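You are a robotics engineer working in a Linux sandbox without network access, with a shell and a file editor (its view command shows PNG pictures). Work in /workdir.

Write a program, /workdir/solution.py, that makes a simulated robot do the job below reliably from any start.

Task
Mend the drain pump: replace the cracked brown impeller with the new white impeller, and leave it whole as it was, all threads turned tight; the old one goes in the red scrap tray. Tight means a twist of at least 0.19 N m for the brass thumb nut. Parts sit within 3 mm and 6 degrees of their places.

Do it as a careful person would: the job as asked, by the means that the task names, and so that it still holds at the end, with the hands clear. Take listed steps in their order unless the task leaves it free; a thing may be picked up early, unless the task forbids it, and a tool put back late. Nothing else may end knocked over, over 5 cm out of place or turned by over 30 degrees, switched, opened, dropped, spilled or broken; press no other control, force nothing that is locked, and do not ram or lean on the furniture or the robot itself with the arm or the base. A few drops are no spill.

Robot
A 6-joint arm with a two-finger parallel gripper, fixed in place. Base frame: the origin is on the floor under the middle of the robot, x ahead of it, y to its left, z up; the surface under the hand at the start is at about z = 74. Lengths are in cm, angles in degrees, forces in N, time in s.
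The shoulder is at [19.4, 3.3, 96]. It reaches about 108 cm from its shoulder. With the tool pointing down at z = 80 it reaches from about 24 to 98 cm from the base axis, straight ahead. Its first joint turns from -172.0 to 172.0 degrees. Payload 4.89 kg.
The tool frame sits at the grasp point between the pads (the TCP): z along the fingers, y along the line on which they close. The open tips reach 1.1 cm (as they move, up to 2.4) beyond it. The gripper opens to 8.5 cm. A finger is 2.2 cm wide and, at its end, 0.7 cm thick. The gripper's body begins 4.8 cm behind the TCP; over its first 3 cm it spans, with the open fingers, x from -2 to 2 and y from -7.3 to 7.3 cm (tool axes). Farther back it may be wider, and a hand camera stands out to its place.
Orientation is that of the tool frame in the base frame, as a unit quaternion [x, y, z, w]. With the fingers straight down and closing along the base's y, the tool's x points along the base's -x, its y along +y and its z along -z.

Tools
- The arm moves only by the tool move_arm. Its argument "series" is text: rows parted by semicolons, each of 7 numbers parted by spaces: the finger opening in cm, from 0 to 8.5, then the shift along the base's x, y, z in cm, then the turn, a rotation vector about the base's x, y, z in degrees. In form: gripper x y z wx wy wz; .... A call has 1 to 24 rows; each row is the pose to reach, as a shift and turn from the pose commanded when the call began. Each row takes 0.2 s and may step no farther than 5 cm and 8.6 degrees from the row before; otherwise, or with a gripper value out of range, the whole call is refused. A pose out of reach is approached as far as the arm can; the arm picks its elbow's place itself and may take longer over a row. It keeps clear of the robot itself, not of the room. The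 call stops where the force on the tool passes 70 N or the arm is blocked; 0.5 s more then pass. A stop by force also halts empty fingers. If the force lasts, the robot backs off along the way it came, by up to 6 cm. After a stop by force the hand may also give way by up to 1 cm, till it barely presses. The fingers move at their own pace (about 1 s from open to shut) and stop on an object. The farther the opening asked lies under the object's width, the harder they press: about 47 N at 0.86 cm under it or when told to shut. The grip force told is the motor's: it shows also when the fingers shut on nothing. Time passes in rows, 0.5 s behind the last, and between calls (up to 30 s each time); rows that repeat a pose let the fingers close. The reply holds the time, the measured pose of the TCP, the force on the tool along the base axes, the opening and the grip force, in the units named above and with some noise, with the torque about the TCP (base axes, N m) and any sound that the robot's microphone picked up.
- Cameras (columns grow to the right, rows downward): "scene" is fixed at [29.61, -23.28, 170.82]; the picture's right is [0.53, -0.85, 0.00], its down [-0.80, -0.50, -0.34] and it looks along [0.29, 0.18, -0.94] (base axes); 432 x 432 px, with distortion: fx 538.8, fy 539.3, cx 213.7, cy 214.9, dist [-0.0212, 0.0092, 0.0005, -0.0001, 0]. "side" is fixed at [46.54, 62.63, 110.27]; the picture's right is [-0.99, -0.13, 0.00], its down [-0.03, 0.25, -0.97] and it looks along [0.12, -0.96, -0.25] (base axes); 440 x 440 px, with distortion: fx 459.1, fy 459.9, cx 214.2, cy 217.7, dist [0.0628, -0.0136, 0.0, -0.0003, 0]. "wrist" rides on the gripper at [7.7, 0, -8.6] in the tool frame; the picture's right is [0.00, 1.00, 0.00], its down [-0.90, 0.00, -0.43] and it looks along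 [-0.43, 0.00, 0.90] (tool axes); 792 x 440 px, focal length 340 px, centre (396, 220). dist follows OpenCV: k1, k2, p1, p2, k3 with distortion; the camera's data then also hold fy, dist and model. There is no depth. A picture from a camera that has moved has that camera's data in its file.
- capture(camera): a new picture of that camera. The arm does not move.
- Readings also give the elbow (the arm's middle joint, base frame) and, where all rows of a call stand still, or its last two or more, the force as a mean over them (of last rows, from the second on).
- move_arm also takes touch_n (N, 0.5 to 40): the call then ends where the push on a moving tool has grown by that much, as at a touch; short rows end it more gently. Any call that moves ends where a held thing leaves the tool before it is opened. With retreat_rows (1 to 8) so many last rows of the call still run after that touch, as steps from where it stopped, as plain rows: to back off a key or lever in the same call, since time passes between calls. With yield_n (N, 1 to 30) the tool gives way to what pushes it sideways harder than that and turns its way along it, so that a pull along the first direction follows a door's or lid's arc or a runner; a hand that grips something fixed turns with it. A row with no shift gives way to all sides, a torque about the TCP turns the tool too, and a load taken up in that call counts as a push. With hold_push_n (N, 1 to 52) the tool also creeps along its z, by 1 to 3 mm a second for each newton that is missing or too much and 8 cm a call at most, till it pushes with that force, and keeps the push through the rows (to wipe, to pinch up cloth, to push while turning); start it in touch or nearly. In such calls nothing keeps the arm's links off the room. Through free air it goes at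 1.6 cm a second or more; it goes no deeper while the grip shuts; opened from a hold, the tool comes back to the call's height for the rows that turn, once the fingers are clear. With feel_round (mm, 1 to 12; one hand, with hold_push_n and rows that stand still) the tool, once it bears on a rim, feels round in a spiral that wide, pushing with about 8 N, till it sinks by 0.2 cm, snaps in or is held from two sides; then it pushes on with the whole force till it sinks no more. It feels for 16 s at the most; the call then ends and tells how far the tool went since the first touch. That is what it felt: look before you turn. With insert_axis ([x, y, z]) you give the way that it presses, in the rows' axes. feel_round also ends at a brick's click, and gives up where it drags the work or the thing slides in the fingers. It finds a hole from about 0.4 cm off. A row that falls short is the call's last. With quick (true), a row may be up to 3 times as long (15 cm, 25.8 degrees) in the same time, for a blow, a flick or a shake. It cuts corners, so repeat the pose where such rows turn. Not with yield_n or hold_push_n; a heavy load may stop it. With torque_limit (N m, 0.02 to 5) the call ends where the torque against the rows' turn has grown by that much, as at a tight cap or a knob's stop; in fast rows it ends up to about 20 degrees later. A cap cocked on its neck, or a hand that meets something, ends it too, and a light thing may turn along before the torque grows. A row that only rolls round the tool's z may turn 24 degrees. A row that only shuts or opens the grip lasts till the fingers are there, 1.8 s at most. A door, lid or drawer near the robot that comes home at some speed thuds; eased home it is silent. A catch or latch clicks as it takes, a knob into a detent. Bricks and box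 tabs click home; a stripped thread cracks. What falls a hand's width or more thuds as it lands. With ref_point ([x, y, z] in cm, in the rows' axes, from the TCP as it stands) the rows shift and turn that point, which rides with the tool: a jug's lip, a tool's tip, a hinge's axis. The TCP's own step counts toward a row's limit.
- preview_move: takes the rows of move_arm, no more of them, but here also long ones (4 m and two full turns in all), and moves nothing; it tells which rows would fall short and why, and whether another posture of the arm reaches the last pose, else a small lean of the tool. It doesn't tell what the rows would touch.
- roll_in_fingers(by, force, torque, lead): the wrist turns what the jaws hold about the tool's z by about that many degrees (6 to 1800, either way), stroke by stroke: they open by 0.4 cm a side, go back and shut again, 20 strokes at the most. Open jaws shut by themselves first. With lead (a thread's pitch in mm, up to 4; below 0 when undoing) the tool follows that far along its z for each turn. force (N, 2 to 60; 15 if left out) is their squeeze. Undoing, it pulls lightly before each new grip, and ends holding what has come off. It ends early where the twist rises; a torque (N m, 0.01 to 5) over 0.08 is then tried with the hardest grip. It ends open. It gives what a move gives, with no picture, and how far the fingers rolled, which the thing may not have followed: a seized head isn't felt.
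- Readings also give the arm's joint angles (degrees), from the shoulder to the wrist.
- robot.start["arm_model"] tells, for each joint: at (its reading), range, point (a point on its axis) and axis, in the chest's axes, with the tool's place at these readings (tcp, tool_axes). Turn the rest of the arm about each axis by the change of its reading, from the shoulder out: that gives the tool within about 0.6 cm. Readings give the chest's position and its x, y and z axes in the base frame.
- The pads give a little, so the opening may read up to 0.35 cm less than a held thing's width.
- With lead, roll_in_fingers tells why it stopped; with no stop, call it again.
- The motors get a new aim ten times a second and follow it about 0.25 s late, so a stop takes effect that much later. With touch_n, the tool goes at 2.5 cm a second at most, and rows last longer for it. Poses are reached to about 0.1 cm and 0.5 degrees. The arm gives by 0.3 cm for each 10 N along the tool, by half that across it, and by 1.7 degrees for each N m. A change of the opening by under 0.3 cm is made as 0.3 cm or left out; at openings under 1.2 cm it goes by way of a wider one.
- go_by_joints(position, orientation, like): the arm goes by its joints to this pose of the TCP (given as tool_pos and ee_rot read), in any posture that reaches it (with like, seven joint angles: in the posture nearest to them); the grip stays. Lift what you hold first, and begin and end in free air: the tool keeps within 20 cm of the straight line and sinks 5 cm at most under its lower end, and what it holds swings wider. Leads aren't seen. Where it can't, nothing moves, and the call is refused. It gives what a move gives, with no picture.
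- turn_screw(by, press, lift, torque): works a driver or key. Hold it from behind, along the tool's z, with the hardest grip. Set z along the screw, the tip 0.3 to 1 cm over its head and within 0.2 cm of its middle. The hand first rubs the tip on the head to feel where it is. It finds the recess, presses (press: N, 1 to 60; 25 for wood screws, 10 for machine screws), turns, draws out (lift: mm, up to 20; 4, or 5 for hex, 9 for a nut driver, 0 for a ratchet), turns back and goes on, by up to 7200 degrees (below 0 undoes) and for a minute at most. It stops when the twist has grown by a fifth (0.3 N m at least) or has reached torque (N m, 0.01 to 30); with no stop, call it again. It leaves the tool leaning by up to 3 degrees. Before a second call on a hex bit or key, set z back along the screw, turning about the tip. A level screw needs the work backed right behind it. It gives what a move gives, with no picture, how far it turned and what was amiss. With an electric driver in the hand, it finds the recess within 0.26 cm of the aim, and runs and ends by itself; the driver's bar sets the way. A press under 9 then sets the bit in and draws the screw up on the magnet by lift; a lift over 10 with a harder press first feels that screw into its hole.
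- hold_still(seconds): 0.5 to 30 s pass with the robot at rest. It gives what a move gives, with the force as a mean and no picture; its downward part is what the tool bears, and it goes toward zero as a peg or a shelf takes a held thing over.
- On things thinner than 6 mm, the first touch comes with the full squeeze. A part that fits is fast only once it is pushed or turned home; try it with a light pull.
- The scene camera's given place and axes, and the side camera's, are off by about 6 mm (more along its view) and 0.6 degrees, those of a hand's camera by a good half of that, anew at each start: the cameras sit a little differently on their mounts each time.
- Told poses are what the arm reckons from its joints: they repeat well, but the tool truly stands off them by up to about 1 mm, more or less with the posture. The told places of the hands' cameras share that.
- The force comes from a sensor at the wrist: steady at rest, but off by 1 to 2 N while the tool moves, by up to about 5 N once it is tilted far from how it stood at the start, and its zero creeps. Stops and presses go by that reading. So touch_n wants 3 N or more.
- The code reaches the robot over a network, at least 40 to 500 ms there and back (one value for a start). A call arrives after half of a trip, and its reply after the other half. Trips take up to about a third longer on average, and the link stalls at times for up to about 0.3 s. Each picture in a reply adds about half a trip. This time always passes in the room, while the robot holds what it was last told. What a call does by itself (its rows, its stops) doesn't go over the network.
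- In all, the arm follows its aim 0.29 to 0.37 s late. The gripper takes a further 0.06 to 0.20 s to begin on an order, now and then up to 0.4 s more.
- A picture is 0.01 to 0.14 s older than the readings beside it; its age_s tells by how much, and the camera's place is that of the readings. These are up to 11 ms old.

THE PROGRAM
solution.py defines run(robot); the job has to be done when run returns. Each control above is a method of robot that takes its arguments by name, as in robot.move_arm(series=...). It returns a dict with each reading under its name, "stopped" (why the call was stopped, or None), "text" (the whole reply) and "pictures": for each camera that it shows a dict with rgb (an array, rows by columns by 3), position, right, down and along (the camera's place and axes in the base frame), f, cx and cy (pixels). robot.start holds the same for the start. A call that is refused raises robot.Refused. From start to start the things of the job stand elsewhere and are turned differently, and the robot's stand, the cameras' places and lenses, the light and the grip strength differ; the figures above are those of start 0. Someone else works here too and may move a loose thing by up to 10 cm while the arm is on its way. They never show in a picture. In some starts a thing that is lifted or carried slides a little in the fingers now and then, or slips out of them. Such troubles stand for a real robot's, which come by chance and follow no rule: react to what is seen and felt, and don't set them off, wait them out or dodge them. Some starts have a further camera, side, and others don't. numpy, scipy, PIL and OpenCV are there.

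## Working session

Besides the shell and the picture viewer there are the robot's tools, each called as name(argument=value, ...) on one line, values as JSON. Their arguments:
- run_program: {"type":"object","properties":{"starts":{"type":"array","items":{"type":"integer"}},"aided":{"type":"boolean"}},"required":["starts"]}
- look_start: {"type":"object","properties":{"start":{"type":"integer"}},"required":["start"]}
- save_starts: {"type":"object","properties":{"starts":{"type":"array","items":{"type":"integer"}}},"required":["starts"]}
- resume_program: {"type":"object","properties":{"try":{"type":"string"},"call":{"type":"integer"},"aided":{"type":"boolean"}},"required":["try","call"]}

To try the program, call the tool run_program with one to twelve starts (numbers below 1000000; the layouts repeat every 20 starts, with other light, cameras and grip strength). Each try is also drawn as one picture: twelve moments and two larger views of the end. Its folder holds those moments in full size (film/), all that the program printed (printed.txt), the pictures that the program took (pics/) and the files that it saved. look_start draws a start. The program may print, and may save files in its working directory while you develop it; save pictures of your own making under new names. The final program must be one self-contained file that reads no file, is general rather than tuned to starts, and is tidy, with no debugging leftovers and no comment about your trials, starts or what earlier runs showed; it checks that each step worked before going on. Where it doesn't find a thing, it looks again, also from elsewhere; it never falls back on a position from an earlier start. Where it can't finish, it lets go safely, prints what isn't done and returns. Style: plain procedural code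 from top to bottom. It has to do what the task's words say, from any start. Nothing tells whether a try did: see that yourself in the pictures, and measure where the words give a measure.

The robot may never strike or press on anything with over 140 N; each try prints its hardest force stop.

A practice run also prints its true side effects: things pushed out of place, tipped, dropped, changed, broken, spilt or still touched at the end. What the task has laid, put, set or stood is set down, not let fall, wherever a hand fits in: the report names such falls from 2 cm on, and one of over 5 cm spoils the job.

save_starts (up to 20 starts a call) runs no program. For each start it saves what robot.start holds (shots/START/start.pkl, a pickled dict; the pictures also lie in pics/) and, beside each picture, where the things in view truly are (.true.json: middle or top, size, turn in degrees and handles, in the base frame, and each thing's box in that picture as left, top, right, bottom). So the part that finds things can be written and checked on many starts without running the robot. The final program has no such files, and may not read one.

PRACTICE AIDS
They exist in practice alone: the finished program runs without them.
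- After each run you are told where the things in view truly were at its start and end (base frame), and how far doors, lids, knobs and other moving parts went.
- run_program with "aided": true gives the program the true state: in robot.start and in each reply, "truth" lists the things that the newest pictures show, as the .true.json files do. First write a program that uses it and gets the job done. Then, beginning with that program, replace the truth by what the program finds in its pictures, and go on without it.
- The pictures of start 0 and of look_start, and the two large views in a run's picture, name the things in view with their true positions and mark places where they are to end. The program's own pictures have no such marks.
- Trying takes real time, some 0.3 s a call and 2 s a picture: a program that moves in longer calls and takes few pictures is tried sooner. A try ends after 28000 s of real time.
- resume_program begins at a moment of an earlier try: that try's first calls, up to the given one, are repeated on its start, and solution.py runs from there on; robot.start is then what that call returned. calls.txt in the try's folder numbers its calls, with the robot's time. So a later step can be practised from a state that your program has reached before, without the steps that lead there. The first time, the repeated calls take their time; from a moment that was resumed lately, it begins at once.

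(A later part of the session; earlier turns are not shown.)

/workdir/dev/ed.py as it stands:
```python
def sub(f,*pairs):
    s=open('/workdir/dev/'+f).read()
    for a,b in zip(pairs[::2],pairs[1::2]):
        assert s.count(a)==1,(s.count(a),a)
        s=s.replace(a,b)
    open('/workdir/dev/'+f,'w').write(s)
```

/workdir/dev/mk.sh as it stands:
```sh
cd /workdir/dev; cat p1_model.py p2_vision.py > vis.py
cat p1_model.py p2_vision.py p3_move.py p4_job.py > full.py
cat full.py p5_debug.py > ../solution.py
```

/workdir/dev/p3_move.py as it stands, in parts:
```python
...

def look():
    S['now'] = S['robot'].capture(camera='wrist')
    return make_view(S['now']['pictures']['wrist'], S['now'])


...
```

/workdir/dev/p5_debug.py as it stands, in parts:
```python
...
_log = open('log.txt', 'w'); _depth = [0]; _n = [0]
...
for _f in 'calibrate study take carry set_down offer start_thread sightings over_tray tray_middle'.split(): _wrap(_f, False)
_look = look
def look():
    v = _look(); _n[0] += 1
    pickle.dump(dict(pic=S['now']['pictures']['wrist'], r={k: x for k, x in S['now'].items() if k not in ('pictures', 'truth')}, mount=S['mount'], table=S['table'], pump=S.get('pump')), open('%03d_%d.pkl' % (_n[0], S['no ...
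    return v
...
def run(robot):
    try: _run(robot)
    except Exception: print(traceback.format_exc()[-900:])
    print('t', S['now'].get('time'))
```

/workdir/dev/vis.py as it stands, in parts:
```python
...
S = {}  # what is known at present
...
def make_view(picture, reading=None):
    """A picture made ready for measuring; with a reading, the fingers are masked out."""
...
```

```bash
cd /workdir/dev && cat p4_job.py
```

```text
# ---------------------------------------------------------------- finding

def find_pump():
    """Find the pump, learn how the wrist camera sits and how high the table is, and map the table."""
    scene = S['robot'].start['pictures'].get('scene')
    lookouts = [guess[:2] for guess in pump_guesses(make_view(scene))[:1]] if scene else []
    lookouts += [BASE + 58 * turned(angle)[:2, 0] for angle in (15, 55, -25, 90, -65, 35, -5)]
    for lookout in lookouts:
        S['mount'] = np.zeros(6)
        for guess in pump_guesses(look_over(lookout))[:1]:
            views = [look_over(guess, swing) for swing in (60, 0)]
            if any(calibrate(views, closer) > 0.6 for closer in pump_guesses(views[1])[:1]):
                return measure_pump(views)
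    raise RuntimeError('the pump is nowhere to be seen')


def measure_pump(views):
    heading = usual_heading()
    for swing, ahead, z in ((110, 3, 13), (60, 7, 20), (-60, -3, 20), (-110, 3, 13), (0, 3, 13)):
        go(S['pump'][0] + ahead * turned(heading + swing)[:, 0] + z * UP, heading + swing)
        wait(0.2)
        views.append(look())
    calibrate(views, [*S['pump'][0][:2], heading - 90])
    go(beside_pump(0, 0, SPOUT_TOP + 5), heading, opening=1.5)
    wait(0.6)
    if not feel_down(6):
        raise RuntimeError('the top of the pump is not where it is seen')
    S['table'] = here()[2] - finger_reach(1.5) - SPOUT_TOP - DECK
    if calibrate(views, [*S['pump'][0][:2], heading - 90]) < 0.7:
        raise RuntimeError('the pump cannot be measured')
    map_table(views + [look_over(beside_pump(x, -17)) for x in (16, -16)])


def sightings(view, thing, level):
    """Poses on a level in which the thing may show, nearest to its last place first."""
    part = thing['part']
    last = (thing['pose'] or S['pump'])[0]
    taken = [other['pose'][0] for other in S['things']
             if other is not thing and other['part'] is part and other['pose']]
    on_table = level < S['pump'][0][2] - 1
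    spots = spots_of(view, part, level, *((here(), 36) if on_table else (S['pump'][0], 7)))
    fits = [match(view, part, spot, level) for spot in spots
            if all(apart(spot, place) > 1.8 for place in taken)]
    return sorted((pose for score, pose in fits if score > 0.6), key=lambda pose: apart(pose[0], last))


def search(thing):
    """Look for a thing from place after place: on the table, then on top of the pump.
    A sighting counts when a second view from another side bears it out."""
    part, table, deck = thing['part'], S['table'], S['pump'][0][2]
    lookouts = [thing['pose'][0]] * 2 if thing['pose'] else []
    lookouts += [beside_pump(x, y) for x, y in ((8, -12), (8, 4), (20, 14), (-4, 14), (-22, 4),
                                                (-18, -16), (24, -16), (0, -26))]
    plan = [(place, table) for place in lookouts]
    plan += [(beside_pump(0, 0), level) for level in (deck, deck + EAR_TOP, deck + BORE_FLOOR)]
    for lookout, level in plan + plan:
        for pose in sightings(look_over(lookout), thing, level)[:3]:
            middle = middle_of(part, pose)
            for swing in (40, -40):
                score, again = match(look_over(middle, swing), part, middle, level)
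                if score > 0.7 and apart(middle_of(part, again), middle) < 1.5:
                    if not thing['pose']:
                        S['fixed'] = S['fixed'][np.hypot(*(S['fixed'] - middle).T[:2]) > part['radius'] + 1.5]
                    thing.update(pose=again, level=level)
                    return
    raise RuntimeError(f"the {thing['name']} is nowhere to be seen")


def best_heading(thing, place, headings):
    """Of these headings, the one that leaves the hand most room around a part standing at a place."""
    part, around = thing['part'], obstacles(thing)
    if apart(place, S['pump'][0]) < 1:
        return usual_heading()
    return min(headings, key=lambda heading: abs(wrap(heading - headings[0])) / 100
               + awkwardness(place + part['grip'] * UP, heading, 0, part['open'], around))


def grip_heading(thing):
    place, axes = thing['pose']
    if thing['part']['round']:
        return best_heading(thing, place, usual_heading() + np.arange(0, 360, 15))
    return best_heading(thing, place, direction(axes[:, 1]) + np.array([0, 30, -30, 60, -60, 90, -90]))


def ready_to_take(thing):
    return tilt_of(thing['pose']) < 10 and apart(thing['pose'][0], BASE) < REACH


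def study(thing):
    """Look at a thing from close above its last place. True if it is there."""
    part, pose = thing['part'], thing['pose']
    middle = middle_of(part, pose)
    heading = grip_heading(thing) if ready_to_take(thing) else direction(middle[:2] - BASE)
    z = max(thing['level'] + part['grip'] + 7, S['table'] + 17.5)
    travel(np.r_[within(middle, REACH - 1), z], heading, opening=part['open'] if ready_to_take(thing) else 8.5)
    view = look()
    fitted, share = fit_edges(view, part, pose)
    if tilt_of(pose) > 10 or share < part['fit'] or apart(fitted[0], pose[0]) > 0.3:
        score, fitted = match(view, part, middle, thing['level'])
        if score < 0.65:
            return False
    thing['pose'] = spokes_on_top(view, fitted) if part is STRAINER else fitted
    return True


# ---------------------------------------------------------------- taking and putting

def holding(width):
    return abs(S['now']['finger_gap'] - width) < 0.35 and S['now']['gripper_force'] > 3


def let_go(opening, back=3.0):
    """Open the fingers and draw them back along their length."""
    grip(opening)
    S['held'] = None
    go(here() - back * aim(heading_now(), lean_now()).apply(UP), step=2)


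def still_held(stopped, width):
    """After a move: True if it ran its course with the thing in the fingers."""
    if stopped or not holding(width):
        wait(1.4)
        if not holding(width):
            print(f"The {S['held']['name']} has slipped out of the fingers.")
            S['held'] = None
        return False
    return True


def take(thing):
    """Grip an upright thing from above, making sure on the way down that it stays put."""
    part, heading = thing['part'], grip_heading(thing)
    for over in (4.5, 4.5, 0):
        target = thing['pose'][0] + (part['grip'] + over) * UP
        stopped = over and here()[2] > target[2] + 0.5 and go([*target[:2], here()[2]], heading, 0, part['open'])
        stopped = stopped or go(target, heading, 0, step=2 if over else 0.5, **({} if over else {'touch_n': 8}))
        fitted, share = fit_edges(look(), part, thing['pose'])
        if stopped or share < 0.7 * part['fit'] or apart(fitted[0], thing['pose'][0]) > 0.25:
            let_go(part['open'], 4.5 - over + 1)
            return False
        thing['pose'] = fitted
    settle(thing['pose'][0] + part['grip'] * UP, heading)
    grip(part['shut'])
    if not holding(part['width']):
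        let_go(part['open'])
        return False
    S['held'], thing['turn'] = thing, direction(thing['pose'][1][:, 0]) - heading
    return True


def stand_up(thing):
    """Move a thing that lies, or stands too far out, to a free spot and turn it towards upright."""
    part, pose, around = thing['part'], thing['pose'], obstacles(thing)
    height, width = part['waist']
    waist, tilt, opening = placed(height * UP, pose), tilt_of(pose), min(width + 2.2, 8.5)

    def tcp_for(point, heading, lean, depth):
        return point - (finger_reach(width) - depth) * aim(heading, lean).apply(UP)

    def choice(heading, way, lean):
        floor = thing['level'] + 0.25 + 1.1 * abs(np.sin(np.radians(lean)))
        depth = min(1.1, (waist[2] - floor) / np.cos(np.radians(lean)))
        final = np.clip(lean - way * tilt, -58, 30)
        cost = awkwardness(tcp_for(waist, heading, lean, depth), heading, lean, opening, around)
        return (cost + 0.3 * (tilt - abs(final - lean)) + 0.02 * abs(lean) + 20 * max(0.8 - depth, 0),
                heading, way, lean, final, depth)

    foot = direction(-pose[1][:, 2])
    ways = ([(foot, 1), (foot + 180, -1)] if 10 < tilt < 170 else [(heading, 1) for heading in range(0, 360, 15)])
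    _, heading, way, lean, final, depth = min(choice(*way, lean) for way in ways for lean in range(-42, 29, 7))
    back = -5 * aim(heading, lean).apply(UP)
    travel(tcp_for(waist, heading, lean, depth) + back, heading, lean, opening)
    score, again = match(look(), part, middle_of(part, pose), thing['level'])
    if score < 0.55 or apart(middle_of(part, again), middle_of(part, pose)) > 1:
        return
    if abs(again[1][:, 2] @ pose[1][:, 2]) > 0.95:
        waist = waist + middle_of(part, again) - middle_of(part, pose)
    go(tcp_for(waist, heading, lean, depth) + back, heading, lean)
    go(here() - back, step=0.5, touch_n=6)
    grip(width - 0.25 if part is STRAINER else width - 0.9)
    if not holding(width):
        return let_go(opening, 5)

    S['held'], spot = thing, free_spot(thing)
    left = resting(part, S['table'], *spot[:2], 0, tilt - abs(final - lean))
    point = np.r_[spot[:2], placed(height * UP, left)[2] + 1.5]
    heading = min(bearing(spot) + (np.array([75, 90, 105, -75, -90, -105]) if final < -30 else np.array([0, 30, -30])),
                  key=lambda heading: awkwardness(tcp_for(point, heading, final, depth), heading, final, opening, around))
    thing['pose'] = pose
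    if not still_held(travel(tcp_for(point, heading, final, depth), heading, final, over=17), width):
        if S['held']:
            raise RuntimeError(f"the way with the {thing['name']} is blocked")
        return
    feel_down(3.5)
    let_go(opening, 5)
    thing.update(pose=resting(part, S['table'], *spot[:2], 0), level=S['table'])


def make_ready(thing):
    """See to it that a thing stands upright and in reach, wherever it is and however it lies."""
    for _ in range(10):
        if not study(thing):
            search(thing)
        elif ready_to_take(thing):
            return
        else:
            stand_up(thing)
    raise RuntimeError(f"the {thing['name']} cannot be stood up")


def fetch(thing):
    for _ in range(8):
        make_ready(thing)
        if take(thing):
            return
    raise RuntimeError(f"the {thing['name']} cannot be picked up")


def carry(place, heading):
    """Carry what is held over the pump's top, to have its underside at a place. True if it got there."""
    part = S['held']['part']
    top = DECK + (SPOUT_TOP if part is NUT else STUD_TOP) + 1
    return still_held(travel(place + part['grip'] * UP, heading,
                             over=top + part['grip'] - finger_reach(part['shut'])), part['width'])


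def set_down(thing, place):
    """Lower the thing from just above a place until it stands, and let go. True if it did."""
    part = thing['part']
    touched = feel_down(2.2)
    if not holding(part['width']):
        return still_held(True, part['width'])
    if not touched or abs(here()[2] - part['grip'] - place[2]) > 0.9:
        return False
    let_go(part['open'])
    thing.update(pose=(place, turned(heading_now() + thing['turn'])), level=place[2])
    return True


def park(thing):
    """Put the held thing down on a free spot of the table."""
    for attempt in range(6):
        if not S['held']:
            fetch(thing)
        spot = free_spot(thing)
        if carry(spot + 1.2 * UP, usual_heading()) and set_down(thing, spot):
            return
        if S['held']:
            S['fixed'] = np.vstack([S['fixed'], spot + TRAY_RIM * UP])
    raise RuntimeError(f"the {thing['name']} cannot be put down")


def find_tray():
    lookouts = [S['tray']] * 2 if 'tray' in S else []
    for lookout in lookouts + [beside_pump(x, y) for x in (-24, 0, 24) for y in (8, -12, 18)]:
        ahead = 5 * turned(direction(lookout[:2] - BASE))[:, 0]
        if (middle := tray_middle(look_over(lookout + ahead))) is not None:
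            S['tray'] = middle
            return
    raise RuntimeError('the scrap tray is nowhere to be seen')


def over_tray():
    """True if the tray's floor shows all round the place where the held thing is to stand."""
    view = look()
    pixels = project(view, S['tray'] + ring(3.3, 0, 36)[:, :3])[None]
    red, bare = (sample(view[name], pixels).sum() for name in ('red', 'table'))
    return red > 8 and bare < 1


def scrap(thing):
    """Take the old impeller out and stand it in the tray."""
    find_tray()
    for _ in range(6):
        if not S['held']:
            fetch(thing)
        if not carry(S['tray'] + (TRAY_RIM + 1) * UP, usual_heading()):
            continue
        if over_tray() and carry(S['tray'] + 1.2 * UP, usual_heading()) and over_tray():
            if set_down(thing, S['tray']):
                return
        elif S['held']:
            find_tray()
    raise RuntimeError('the old impeller cannot be put in the tray')


# ---------------------------------------------------------------- fitting

def offer(thing, seat, mouth, heading):
    """Bring the thing just gripped exactly over its seat, its underside at the height of the mouth.
    False if it has moved in the fingers, or left them, on the way."""
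    part = thing['part']
    give = 0 if part is NUT else 1.5
    gripped = here()
    if not still_held(go(gripped + 0.5 * UP, step=1), part['width']):
        return False
    view = look()
    pose, share = fit_edges(view, part, (thing['pose'][0] + here() - gripped, thing['pose'][1]), give)
    if share < 0.6 * part['fit'] or tilt_of(pose) > 4:
        return False
    axes, place = eye(view)
    hold = axes @ (pose[0] - place), axes @ pose[1]
    seen = project(view, placed(part['edges'][:, :3], fit_edges(view, part, pose, give, 0.3)[0]))
    if not part['round']:
        heading = heading_now() + wrap(direction(seat[1][:, 0]) - direction(pose[1][:, 0]))
    target = np.r_[seat[0][:2], mouth + part['grip']]
    if not carry(target + (2.5 - part['grip']) * UP, heading):
        return False
    for over in (2.5, 0, 0):
        if over == 0 and here()[2] > target[2] + 1:
            if not still_held(go(target, heading, step=0.5, touch_n=5), part['width']):
                return False
        settle(target + over * UP, heading)
        view = look()
        axes, place = eye(view)
        pose = place + hold[0] @ axes, axes.T @ hold[1]
        fitted, share = fit_edges(view, part, pose, give, 0.3)
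        slide = np.linalg.norm(project(view, placed(part['edges'][:, :3], fitted)) - seen, axis=1).mean()
        note('offer', share=share, slide=slide, tilt=tilt_of(pose), off=pose[0] - here())
        if share < 0.5 * part['fit'] or slide > 1.5:
            print(f"The {thing['name']} has moved in the fingers.")
            return still_held(False, part['width']) and False
        target = np.r_[seat[0][:2], mouth] + here() - pose[0]
        if not part['round']:
            heading = heading_now() + wrap(direction(seat[1][:, 0]) - direction(pose[1][:, 0]))
    settle(target, heading)
    return True


def sink(depth, slack):
    """Lower what is offered until it stops within the slack of the depth, feeling round for
    the way in if it stops short. True if it went in."""
    start, heading = here(), heading_now()
    width = S['held']['part']['width']
    for shift in np.vstack([np.zeros(3), ring(0.07, 0, 6)[:, :3], ring(0.14, 0, 8)[:, :3]]):
        if shift.any():
            go([*here()[:2], min(here()[2] + 0.4, start[2])], step=1)
            settle(np.r_[(start + shift)[:2], here()[2]], heading)
        for force in (4, 8):
            touched = feel_down(here()[2] - start[2] + depth + 0.5, force)
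            note('sink', short=here()[2] - start[2] + depth, shift=shift)
            if not holding(width):
                return still_held(True, width)
            if here()[2] - start[2] + depth < slack:
                return touched
    go(start, step=1)
    return False


def install(thing, seat, mouth):
    """Put a loose part into its seat in the pump and see that it sits there."""
    part = thing['part']
    for _ in range(6):
        fetch(thing)
        if offer(thing, seat, mouth, usual_heading()) and sink(mouth - seat[0][2], 0.15):
            let_go(part['open'], 5)
            thing.update(pose=seat, level=seat[0][2])
            fitted, share = fit_edges(look(), part, seat)
            note('seated', share=share, off=fitted[0] - seat[0])
            if share > 0.7 * part['fit'] and apart(fitted[0], seat[0]) < 0.2:
                return
        elif S['held']:
            park(thing)
    raise RuntimeError(f"the {thing['name']} does not go into its seat")


# ---------------------------------------------------------------- nuts

def caught():
    """Draw the gripped nut up gently. True if its thread holds it back."""
    return go(here() + 0.9 * UP, step=0.15, touch_n=4)


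def unscrew(nut):
    """Undo a nut stroke by stroke, pulling lightly, until it comes off in the fingers."""
    above = nut['pose'][0] + (NUT['grip'] + 4.5) * UP
    heading = bearing(above) - 165
    travel(above, heading, opening=3.5)
    for over in (4.5, 0):
        go(nut['pose'][0] + (NUT['grip'] + over) * UP, heading, step=0.5, touch_n=8)
        settle(np.r_[nut['pose'][0][:2], here()[2]], heading)
        fitted, share = fit_edges(look(), NUT, nut['pose'])
        note('stud', share=share, off=fitted[0] - nut['pose'][0])
        if share > NUT['fit'] and apart(fitted[0], nut['pose'][0]) < 0.15:
            nut['pose'] = nut['seat'] = fitted
    for stroke in range(14):
        lift = PITCH * 330 / 360
        height = nut['seat'][0][2] + min(stroke * lift, 0.6)
        go(np.r_[nut['seat'][0][:2], height + NUT['grip']], heading)
        free = S['now']['force'][2]
        first = 24 if stroke == 0 else 0
        if first:
            spin(first, opening=NUT['shut'], pace=8)
        spin(330 - first, lift + 0.3, NUT['shut'])
        note('undo', free=free)
        if not holding(NUT['width']):
            raise RuntimeError('a nut cannot be gripped')
        if stroke > 3 and S['now']['force'][2] > free - 3 and not caught():
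            S['held'] = nut
            return
        spin(wrist_angle() - 165, -0.3, 3.4)
    raise RuntimeError('a nut does not come off')


def regrip(nut, turned_by):
    """Open, turn back for a whole stroke and centre the fingers on a nut that is on its stud."""
    spin(wrist_angle() + 165, opening=3.4)
    up = max(0.55 - turned_by * PITCH / 360, 0)
    go(nut['seat'][0] + (NUT['grip'] + up) * UP, bearing(nut['seat'][0]) + 165)


def start_thread(nut):
    """Turn the nut that sits on the stud's tip until a light pull shows that the thread has caught."""
    for _ in range(3):
        spin(wrist_angle() - 165, -PITCH, NUT['shut'], hold_push_n=5, torque_limit=0.2)
        note('started')
        if caught():
            return True
        if not feel_down(1.5) or here()[2] > nut['seat'][0][2] + NUT['grip'] + 0.7:
            return False
        regrip(nut, 0)
    grip(NUT['shut'])
    return False


def nudge_tight():
    """Turn on in small steps, feeling the twist. True once it is tight; False if it is still slack."""
    twists = []
    while wrist_angle() < 166:
        spin(-4, opening=NUT['shut'])
        twists.append(S['now']['moment'][2])
        if sum(twist >= TIGHT for twist in twists[-3:]) >= 2:
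            note('tight', twists=twists)
            return True
        if len(twists) > 4 and max(twists[-5:]) < 0.1:
            break
    note('slack', twists=twists)
    return False


def run_down(nut):
    """Screw a started nut down until it is tight."""
    turned_by = 330
    for _ in range(24):
        if wrist_angle() > 120:
            regrip(nut, turned_by)
        before = wrist_angle()
        stopped = spin(before - 160, (before - 160) * PITCH / 360, NUT['shut'],
                       23.5 if turned_by < 1750 else 14.5, torque_limit=0.2)
        note('do', turned=turned_by)
        if not holding(NUT['width']):
            break
        if (stopped or turned_by > 2300) and nudge_tight():
            return let_go(3.5, 4.5)
        turned_by += wrist_angle() - before
    raise RuntimeError('a nut does not get tight')


def screw_on(nut):
    """Put a loose nut back on its stud and tighten it."""
    seat = nut['seat']
    mouth = S['pump'][0][2] + STUD_TOP + 0.5
    for _ in range(6):
        fetch(nut)
        if (offer(nut, seat, mouth, bearing(seat[0]) + 165)
                and sink(mouth - seat[0][2] - 0.6, 0.14) and start_thread(nut)):
            S['held'] = None
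            nut.update(pose=seat, level=seat[0][2])
            return run_down(nut)
        if S['held']:
            park(nut)
    raise RuntimeError('a nut does not go on its stud')


def check_nut(nut):
    """See that a nut is down on the housing, and feel that it is still tight."""
    tcp = nut['seat'][0] + NUT['grip'] * UP
    heading = bearing(tcp) + 60
    travel(tcp + 4.5 * UP, heading, opening=3.5)
    go(tcp, heading, step=0.5, touch_n=8)
    settle(tcp, heading)
    fitted, share = fit_edges(look(), NUT, nut['seat'])
    note('check', share=share, off=fitted[0] - nut['seat'][0])
    if nudge_tight():
        let_go(3.5, 4.5)
    else:
        run_down(nut)
    if share < NUT['fit'] or apart(fitted[0], nut['seat'][0]) > 0.2:
        raise RuntimeError('a nut is tight, but is not seen to be down on the housing')


# ---------------------------------------------------------------- the job

def add_thing(name, part, wish, seat=None):
    """Note a loose thing: the spot beside the pump where it is best put down, and its seat in the pump."""
    pose = seat and (beside_pump(*seat), S['pump'][1])
    S['things'].append(dict(name=name, part=part, wish=wish, pose=pose, seat=pose,
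                            level=pose and pose[0][2], turn=-90))
    return S['things'][-1]


def mend(todo):
    find_pump()
    nuts = [add_thing('nut', NUT, (14 + 7 * k, -11), [*stud[:2], EAR_TOP]) for k, stud in enumerate(STUDS)]
    housing = add_thing('housing', HOUSING, (-20, -13), [0, 0, 0])
    strainer = add_thing('strainer', STRAINER, (-14.5, 0), [0, 0, 0])
    old = add_thing('old impeller', impeller('brown'), (0, -17), [0, 0, BORE_FLOOR])
    new = add_thing('new impeller', impeller('white'), (0, -17))
    search(new)
    if not ready_to_take(new):
        make_ready(new)
    todo.pop(0)

    for nut in nuts:
        unscrew(nut)
        park(nut)
    todo.pop(0)
    for thing in (housing, strainer):
        fetch(thing)
        park(thing)
    todo.pop(0)
    scrap(old)
    todo.pop(0)

    deck = S['pump'][0][2]
    install(new, old['seat'], deck + 0.9)
    todo.pop(0)
    install(strainer, strainer['seat'], deck + 1.0)
    install(housing, housing['seat'], deck + 2.2)
    todo.pop(0)
    for nut in nuts:
        screw_on(nut)
    for nut in nuts:
        check_nut(nut)
    todo.pop(0)


def clear_hands():
    """Put down what is still held, open the fingers and lift the hand out of the way."""
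    if S['held'] and abs(lean_now()) < 3:
        with suppress(RuntimeError):
            park(S['held'])
    if S['held']:
        feel_down(here()[2] - S['table'])
    let_go(min(S['now']['finger_gap'] + 1.5, 8.5))
    rise_to(S['table'] + HIGH)


def run(robot):
    S.update(robot=robot, now=robot.start, opening=8.5, held=None, things=[], mount=np.zeros(6), table=74.0)
    todo = ['find the pump and the new impeller', 'take the nuts off', 'take the housing and the strainer off',
            'put the old impeller in the scrap tray', 'put the new impeller in',
            'put the strainer and the housing back', 'screw the nuts on tight']
    try:
        mend(todo)
        print('The pump is mended.')
    except (RuntimeError, robot.Refused) as trouble:
        print(f"Stopped, as {trouble}. Not done: {'; '.join(todo)}.")
    clear_hands()
```

run_program(starts=[20,22,24,21])

```text
start 20: the program ran to its end; ended at 2 s after 2 calls; force stops 0; side effects: none; picture: runs/008_start20/film.png
truly, at the start (base frame, cm): new white impeller middle [65.9, -23.8, 77.0], turned -25.0 degrees; blue lint strainer middle [55.5, -25.0, 81.7], turned -90.0 degrees; grey pump housing middle [54.9, -25.0, 83.4], turned -90.0 degrees; brass thumb nut middle [60.6, -25.0, 84.8], turned -90.0 degrees; brass thumb nut middle [53.4, -20.4, 84.8], turned -90.0 degrees; brass thumb nut middle [53.4, -29.6, 84.8], turned -90.0 degrees; scrap top [63.5, 2.0, 74.4], turned -90.0 degrees
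truly, at the end (base frame, cm): new white impeller middle [65.9, -23.8, 77.0], turned -25.0 degrees; blue lint strainer middle [55.5, -25.0, 81.7], turned -90.0 degrees; grey pump housing middle [54.9, -25.0, 83.4], turned -90.0 degrees; brass thumb nut middle [60.6, -25.0, 84.8], turned -90.0 degrees; brass thumb nut middle [53.4, -20.4, 84.8], turned -90.0 degrees; brass thumb nut middle [53.4, -29.6, 84.8], turned -90.0 degrees; cracked brown impeller middle [55.5, -25.0, 79.8], turned -90.0 degrees; scrap top [63.5, 2.0, 74.4], turned -90.0 degrees; leaflet middle [85.0, -12.7, 87.3], turned -103.0 degrees; wooden impeller stand middle [59.5, -48.7, 75.4], turned -90.0 degrees; red scrap tray middle [63.5, 2.0, 75.7], turned -90.0 degrees
t recent call last):
  File "solution.py", line 1240, in run
    try: _run(robot)
         ~~~~^^^^^^^
  File "solution.py", line 1186, in run
    mend(todo)
    ~~~~^^^^^^
  File "solution.py", line 1134, in mend
    find_pump()
    ~~~~~~~~~^^
  File "solution.py", line 1212, in g
    try: r = f(*a, **k)
             ~^^^^^^^^^
  File "solution.py", line 641, in find_pump
    for guess in pump_guesses(look_over(lookout))[:1]:
                              ~~~~~~~~~^^^^^^^^^
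  File "solution.py", line 572, in look_over
    return look()
  File "solution.py", line 1221, in look
    v = _look(); _n[0] += 1
  File "solution.py", line 558, in look
    return make_view(S['now']['pictures']['wrist'], S['now'])
  File "solution.py", line 207, in make_view
    half, tip = reading['finger_gap'] / 2, finger_reach(reading['finger_gap'])
                ~~~~~~~^^^^^^^^^^^^^^
KeyError: 'finger_gap'

t None

start 22: the program ran to its end; ended at 5 s after 2 calls; force stops 0; side effects: none; picture: runs/008_start22/film.png
truly, at the start (base frame, cm): new white impeller middle [88.2, 22.7, 75.8], turned -149.0 degrees; blue lint strainer middle [64.0, 21.6, 81.7], turned -45.0 degrees; grey pump housing middle [63.6, 21.1, 83.4], turned -45.0 degrees; brass thumb nut middle [67.6, 25.2, 84.8], turned -45.0 degrees; brass thumb nut middle [59.2, 23.3, 84.8], turned -45.0 degrees; brass thumb nut middle [65.7, 16.8, 84.8], turned -45.0 degrees; scrap top [50.6, 46.3, 74.4], turned -45.0 degrees
truly, at the end (base frame, cm): new white impeller middle [88.2, 22.7, 75.8], turned -149.0 degrees; blue lint strainer middle [64.0, 21.6, 81.7], turned -45.0 degrees; grey pump housing middle [63.6, 21.1, 83.4], turned -45.0 degrees; brass thumb nut middle [67.6, 25.2, 84.8], turned -45.0 degrees; brass thumb nut middle [59.2, 23.3, 84.8], turned -45.0 degrees; brass thumb nut middle [65.7, 16.8, 84.8], turned -45.0 degrees; cracked brown impeller middle [64.0, 21.6, 79.8], turned -45.0 degrees; scrap top [50.6, 46.3, 74.4], turned -45.0 degrees; wooden impeller stand middle [85.0, 18.3, 75.4], turned -39.0 degrees; leaflet middle [79.2, 52.4, 87.3], turned -46.0 degrees; red scrap tray middle [50.6, 46.3, 75.7], turned -45.0 degrees
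t recent call last):
  File "solution.py", line 1240, in run
    try: _run(robot)
         ~~~~^^^^^^^
  File "solution.py", line 1186, in run
    mend(todo)
    ~~~~^^^^^^
  File "solution.py", line 1134, in mend
    find_pump()
    ~~~~~~~~~^^
  File "solution.py", line 1212, in g
    try: r = f(*a, **k)
             ~^^^^^^^^^
  File "solution.py", line 641, in find_pump
    for guess in pump_guesses(look_over(lookout))[:1]:
                              ~~~~~~~~~^^^^^^^^^
  File "solution.py", line 572, in look_over
    return look()
  File "solution.py", line 1221, in look
    v = _look(); _n[0] += 1
  File "solution.py", line 558, in look
    return make_view(S['now']['pictures']['wrist'], S['now'])
  File "solution.py", line 207, in make_view
    half, tip = reading['finger_gap'] / 2, finger_reach(reading['finger_gap'])
                ~~~~~~~^^^^^^^^^^^^^^
KeyError: 'finger_gap'

t None

start 24: the program ran to its end; ended at 3 s after 2 calls; force stops 0; side effects: none; picture: runs/008_start24/film.png
truly, at the start (base frame, cm): new white impeller middle [97.6, 24.7, 77.0], turned -169.0 degrees; blue lint strainer middle [74.6, 25.1, 81.7], turned -45.0 degrees; grey pump housing middle [74.2, 24.7, 83.4], turned -45.0 degrees; brass thumb nut middle [78.2, 28.7, 84.8], turned -45.0 degrees; brass thumb nut middle [69.8, 26.8, 84.8], turned -45.0 degrees; brass thumb nut middle [76.3, 20.3, 84.8], turned -45.0 degrees; scrap top [61.2, 49.9, 74.4], turned -45.0 degrees
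truly, at the end (base frame, cm): new white impeller middle [97.6, 24.7, 77.0], turned -169.0 degrees; blue lint strainer middle [74.6, 25.1, 81.7], turned -45.0 degrees; grey pump housing middle [74.2, 24.7, 83.4], turned -45.0 degrees; brass thumb nut middle [78.2, 28.7, 84.8], turned -45.0 degrees; brass thumb nut middle [69.8, 26.8, 84.8], turned -45.0 degrees; brass thumb nut middle [76.3, 20.3, 84.8], turned -45.0 degrees; cracked brown impeller middle [74.6, 25.1, 79.8], turned -45.0 degrees; scrap top [61.2, 49.9, 74.4], turned -45.0 degrees; wooden impeller stand middle [94.2, 11.1, 75.4], turned -45.0 degrees; leaflet middle [87.4, 55.5, 87.3], turned -49.0 degrees; red scrap tray middle [61.2, 49.9, 75.7], turned -45.0 degrees
t recent call last):
  File "solution.py", line 1240, in run
    try: _run(robot)
         ~~~~^^^^^^^
  File "solution.py", line 1186, in run
    mend(todo)
    ~~~~^^^^^^
  File "solution.py", line 1134, in mend
    find_pump()
    ~~~~~~~~~^^
  File "solution.py", line 1212, in g
    try: r = f(*a, **k)
             ~^^^^^^^^^
  File "solution.py", line 641, in find_pump
    for guess in pump_guesses(look_over(lookout))[:1]:
                              ~~~~~~~~~^^^^^^^^^
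  File "solution.py", line 572, in look_over
    return look()
  File "solution.py", line 1221, in look
    v = _look(); _n[0] += 1
  File "solution.py", line 558, in look
    return make_view(S['now']['pictures']['wrist'], S['now'])
  File "solution.py", line 207, in make_view
    half, tip = reading['finger_gap'] / 2, finger_reach(reading['finger_gap'])
                ~~~~~~~^^^^^^^^^^^^^^
KeyError: 'finger_gap'

t None

start 21: the program ran to its end; ended at 3 s after 2 calls; force stops 0; side effects: none; picture: runs/008_start21/film.png
truly, at the start (base frame, cm): new white impeller middle [78.7, 23.7, 77.0], turned -81.0 degrees; blue lint strainer middle [64.0, 21.6, 81.7], turned -45.0 degrees; grey pump housing middle [63.6, 21.1, 83.4], turned -45.0 degrees; brass thumb nut middle [67.6, 25.2, 84.8], turned -45.0 degrees; brass thumb nut middle [59.2, 23.3, 84.8], turned -45.0 degrees; brass thumb nut middle [65.7, 16.8, 84.8], turned -45.0 degrees; scrap top [50.6, 46.3, 74.4], turned -45.0 degrees; red scrap tray middle [50.6, 46.3, 75.7], turned -45.0 degrees
truly, at the end (base frame, cm): new white impeller middle [78.7, 23.7, 77.0], turned -81.0 degrees; blue lint strainer middle [64.0, 21.6, 81.7], turned -45.0 degrees; grey pump housing middle [63.6, 21.1, 83.4], turned -45.0 degrees; brass thumb nut middle [67.6, 25.2, 84.8], turned -45.0 degrees; brass thumb nut middle [59.2, 23.3, 84.8], turned -45.0 degrees; brass thumb nut middle [65.7, 16.8, 84.8], turned -45.0 degrees; cracked brown impeller middle [64.0, 21.6, 79.8], turned -45.0 degrees; scrap top [50.6, 46.3, 74.4], turned -45.0 degrees; leaflet middle [82.5, 46.9, 87.3], turned -48.0 degrees; wooden impeller stand middle [83.6, 7.6, 75.4], turned -45.0 degrees; red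 scrap tray middle [50.6, 46.3, 75.7], turned -45.0 degrees
t recent call last):
  File "solution.py", line 1240, in run
    try: _run(robot)
         ~~~~^^^^^^^
  File "solution.py", line 1186, in run
    mend(todo)
    ~~~~^^^^^^
  File "solution.py", line 1134, in mend
    find_pump()
    ~~~~~~~~~^^
  File "solution.py", line 1212, in g
    try: r = f(*a, **k)
             ~^^^^^^^^^
  File "solution.py", line 641, in find_pump
    for guess in pump_guesses(look_over(lookout))[:1]:
                              ~~~~~~~~~^^^^^^^^^
  File "solution.py", line 572, in look_over
    return look()
  File "solution.py", line 1221, in look
    v = _look(); _n[0] += 1
  File "solution.py", line 558, in look
    return make_view(S['now']['pictures']['wrist'], S['now'])
  File "solution.py", line 207, in make_view
    half, tip = reading['finger_gap'] / 2, finger_reach(reading['finger_gap'])
                ~~~~~~~^^^^^^^^^^^^^^
KeyError: 'finger_gap'

t None
```

```bash
cd /workdir/dev && cat ed.py && python - <<'E'
from ed import sub
sub('p3_move.py', """    S['now'] = S['robot'].capture(camera='wrist')
    return make_view(S['now']['pictures']['wrist'], S['now'])
""", """    return make_view(S['robot'].capture(camera='wrist')['pictures']['wrist'], S['now'])
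""")
sub('p5_debug.py', """_look = look
def look():
    v = _look(); _n[0] += 1
    pickle.dump(dict(pic=S['now']['pictures']['wrist'], r=""", """def look():
    pic = S['robot'].capture(camera='wrist')['pictures']['wrist']; v = make_view(pic, S['now']); _n[0] += 1
    pickle.dump(dict(pic=pic, r=""")
sub('p5_debug.py', "print(traceback.format_exc()[-900:])", "print(traceback.format_exc()[-400:]); _log.write(traceback.format_exc()); _log.flush()")
E
sh mk.sh; cat ../runs/008_start20/calls.txt | cut -c1-300; ls ../runs/008_start20
```

```text
def sub(f,*pairs):
    s=open('/workdir/dev/'+f).read()
    for a,b in zip(pairs[::2],pairs[1::2]):
        assert s.count(a)==1,(s.count(a),a)
        s=s.replace(a,b)
    open('/workdir/dev/'+f,'w').write(s)
1 1.8 s move_arm
2 2.0 s capture
calls.txt
film
film.png
log.txt
pics
printed.txt
solution.py
```

run_program(starts=[20,22,24,21])

```text
start 20: the program ran to its end; ended at 719 s after 463 calls; force stops 0; side effects: none; picture: runs/009_start20/film.png
truly, at the start (base frame, cm): new white impeller middle [65.9, -23.8, 77.0], turned -25.0 degrees; blue lint strainer middle [55.5, -25.0, 81.7], turned -90.0 degrees; grey pump housing middle [54.9, -25.0, 83.4], turned -90.0 degrees; brass thumb nut middle [60.6, -25.0, 84.8], turned -90.0 degrees; brass thumb nut middle [53.4, -20.4, 84.8], turned -90.0 degrees; brass thumb nut middle [53.4, -29.6, 84.8], turned -90.0 degrees; scrap top [63.5, 2.0, 74.4], turned -90.0 degrees
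truly, at the end (base frame, cm): new white impeller middle [38.4, -25.0, 77.0], turned -26.0 degrees; blue lint strainer middle [55.4, -10.1, 75.7], turned -90.0 degrees; grey pump housing middle [41.9, -5.0, 77.4], turned -90.0 degrees; brass thumb nut middle [44.5, -38.9, 74.8], turned -67.0 degrees; brass thumb nut middle [44.5, -46.0, 74.8], turned -67.0 degrees; brass thumb nut middle [44.6, -53.0, 74.8], turned -68.0 degrees; cracked brown impeller middle [63.7, 2.0, 77.4], turned -89.0 degrees; scrap top [63.5, 2.0, 74.4], turned -90.0 degrees; wooden impeller stand middle [59.5, -48.7, 75.4], turned -90.0 degrees
The new impeller has moved in the fingers.
The new impeller has moved in the fingers.
The new impeller has moved in the fingers.
The new impeller has moved in the fingers.
The new impeller has moved in the fingers.
The new impeller has moved in the fingers.
Stopped, as the new impeller does not go into its seat. Not done: put the new impeller in; put the strainer and the housing back; screw the nuts on tight.
t 718.9

start 22: the program ran to its end; ended at 243 s after 145 calls; force stops 0; side effects: none; picture: runs/009_start22/film.png
truly, at the start (base frame, cm): new white impeller middle [88.2, 22.7, 75.8], turned -149.0 degrees; blue lint strainer middle [64.0, 21.6, 81.7], turned -45.0 degrees; grey pump housing middle [63.6, 21.1, 83.4], turned -45.0 degrees; brass thumb nut middle [67.6, 25.2, 84.8], turned -45.0 degrees; brass thumb nut middle [59.2, 23.3, 84.8], turned -45.0 degrees; brass thumb nut middle [65.7, 16.8, 84.8], turned -45.0 degrees; scrap top [50.6, 46.3, 74.4], turned -45.0 degrees
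truly, at the end (base frame, cm): new white impeller middle [88.2, 22.7, 75.8], turned -149.0 degrees; blue lint strainer middle [64.0, 21.6, 81.7], turned -45.0 degrees; grey pump housing middle [63.6, 21.1, 83.4], turned -45.0 degrees; brass thumb nut middle [67.6, 25.2, 84.8], turned -45.0 degrees; brass thumb nut middle [59.2, 23.3, 84.8], turned -45.0 degrees; brass thumb nut middle [65.7, 16.8, 84.8], turned -45.0 degrees; scrap top [50.6, 46.3, 74.4], turned -45.0 degrees; wooden impeller stand middle [85.0, 18.3, 75.4], turned -39.0 degrees; leaflet middle [79.2, 52.4, 87.3], turned -46.0 degrees
Stopped, as the new impeller is nowhere to be seen. Not done: find the pump and the new impeller; take the nuts off; take the housing and the strainer off; put the old impeller in the scrap tray; put the new impeller in; put the strainer and the housing back; screw the nuts on tight.
t 242.6

start 24: the program ran to its end; ended at 561 s after 254 calls; force stops 0; side effects: none; picture: runs/009_start24/film.png
truly, at the start (base frame, cm): new white impeller middle [97.6, 24.7, 77.0], turned -169.0 degrees; blue lint strainer middle [74.6, 25.1, 81.7], turned -45.0 degrees; grey pump housing middle [74.2, 24.7, 83.4], turned -45.0 degrees; brass thumb nut middle [78.2, 28.7, 84.8], turned -45.0 degrees; brass thumb nut middle [69.8, 26.8, 84.8], turned -45.0 degrees; brass thumb nut middle [76.3, 20.3, 84.8], turned -45.0 degrees; scrap top [61.2, 49.9, 74.4], turned -45.0 degrees
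truly, at the end (base frame, cm): new white impeller middle [62.7, 13.1, 77.0], turned -169.0 degrees; blue lint strainer middle [74.6, 25.1, 81.7], turned -45.0 degrees; grey pump housing middle [45.9, 35.8, 77.4], turned -46.0 degrees; brass thumb nut middle [76.8, 7.5, 74.8], turned -22.0 degrees; brass thumb nut middle [81.7, 2.5, 74.8], turned -23.0 degrees; brass thumb nut middle [85.2, -4.1, 74.8], turned -22.0 degrees; cracked brown impeller middle [74.6, 25.1, 79.8], turned -45.0 degrees; scrap top [61.2, 49.9, 74.4], turned -45.0 degrees; red scrap tray middle [61.2, 49.9, 75.7], turned -45.0 degrees
Stopped, as the housing cannot be put down. Not done: take the housing and the strainer off; put the old impeller in the scrap tray; put the new impeller in; put the strainer and the housing back; screw the nuts on tight.
t 560.7

start 21: the program ran to its end; ended at 869 s after 482 calls; force stops 0; side effects: none; picture: runs/009_start21/film.png
truly, at the start (base frame, cm): new white impeller middle [78.7, 23.7, 77.0], turned -81.0 degrees; blue lint strainer middle [64.0, 21.6, 81.7], turned -45.0 degrees; grey pump housing middle [63.6, 21.1, 83.4], turned -45.0 degrees; brass thumb nut middle [67.6, 25.2, 84.8], turned -45.0 degrees; brass thumb nut middle [59.2, 23.3, 84.8], turned -45.0 degrees; brass thumb nut middle [65.7, 16.8, 84.8], turned -45.0 degrees; scrap top [50.6, 46.3, 74.4], turned -45.0 degrees; red scrap tray middle [50.6, 46.3, 75.7], turned -45.0 degrees
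truly, at the end (base frame, cm): new white impeller middle [51.9, 9.4, 77.0], turned -114.0 degrees; blue lint strainer middle [53.4, 32.1, 75.7], turned -46.0 degrees; grey pump housing middle [40.2, 26.1, 77.4], turned -44.0 degrees; brass thumb nut middle [66.1, 3.9, 74.8], turned -23.0 degrees; brass thumb nut middle [71.0, -1.1, 74.8], turned -23.0 degrees; brass thumb nut middle [76.0, -6.0, 74.8], turned -23.0 degrees; cracked brown impeller middle [50.5, 46.4, 77.4], turned -45.0 degrees; scrap top [50.6, 46.3, 74.4], turned -45.0 degrees; wooden impeller stand middle [83.6, 7.6, 75.4], turned -45.0 degrees
The new impeller has moved in the fingers.
The new impeller has moved in the fingers.
The new impeller has moved in the fingers.
The new impeller has moved in the fingers.
The new impeller has moved in the fingers.
The new impeller has moved in the fingers.
Stopped, as the new impeller does not go into its seat. Not done: put the new impeller in; put the strainer and the housing back; screw the nuts on tight.
t 868.7
```

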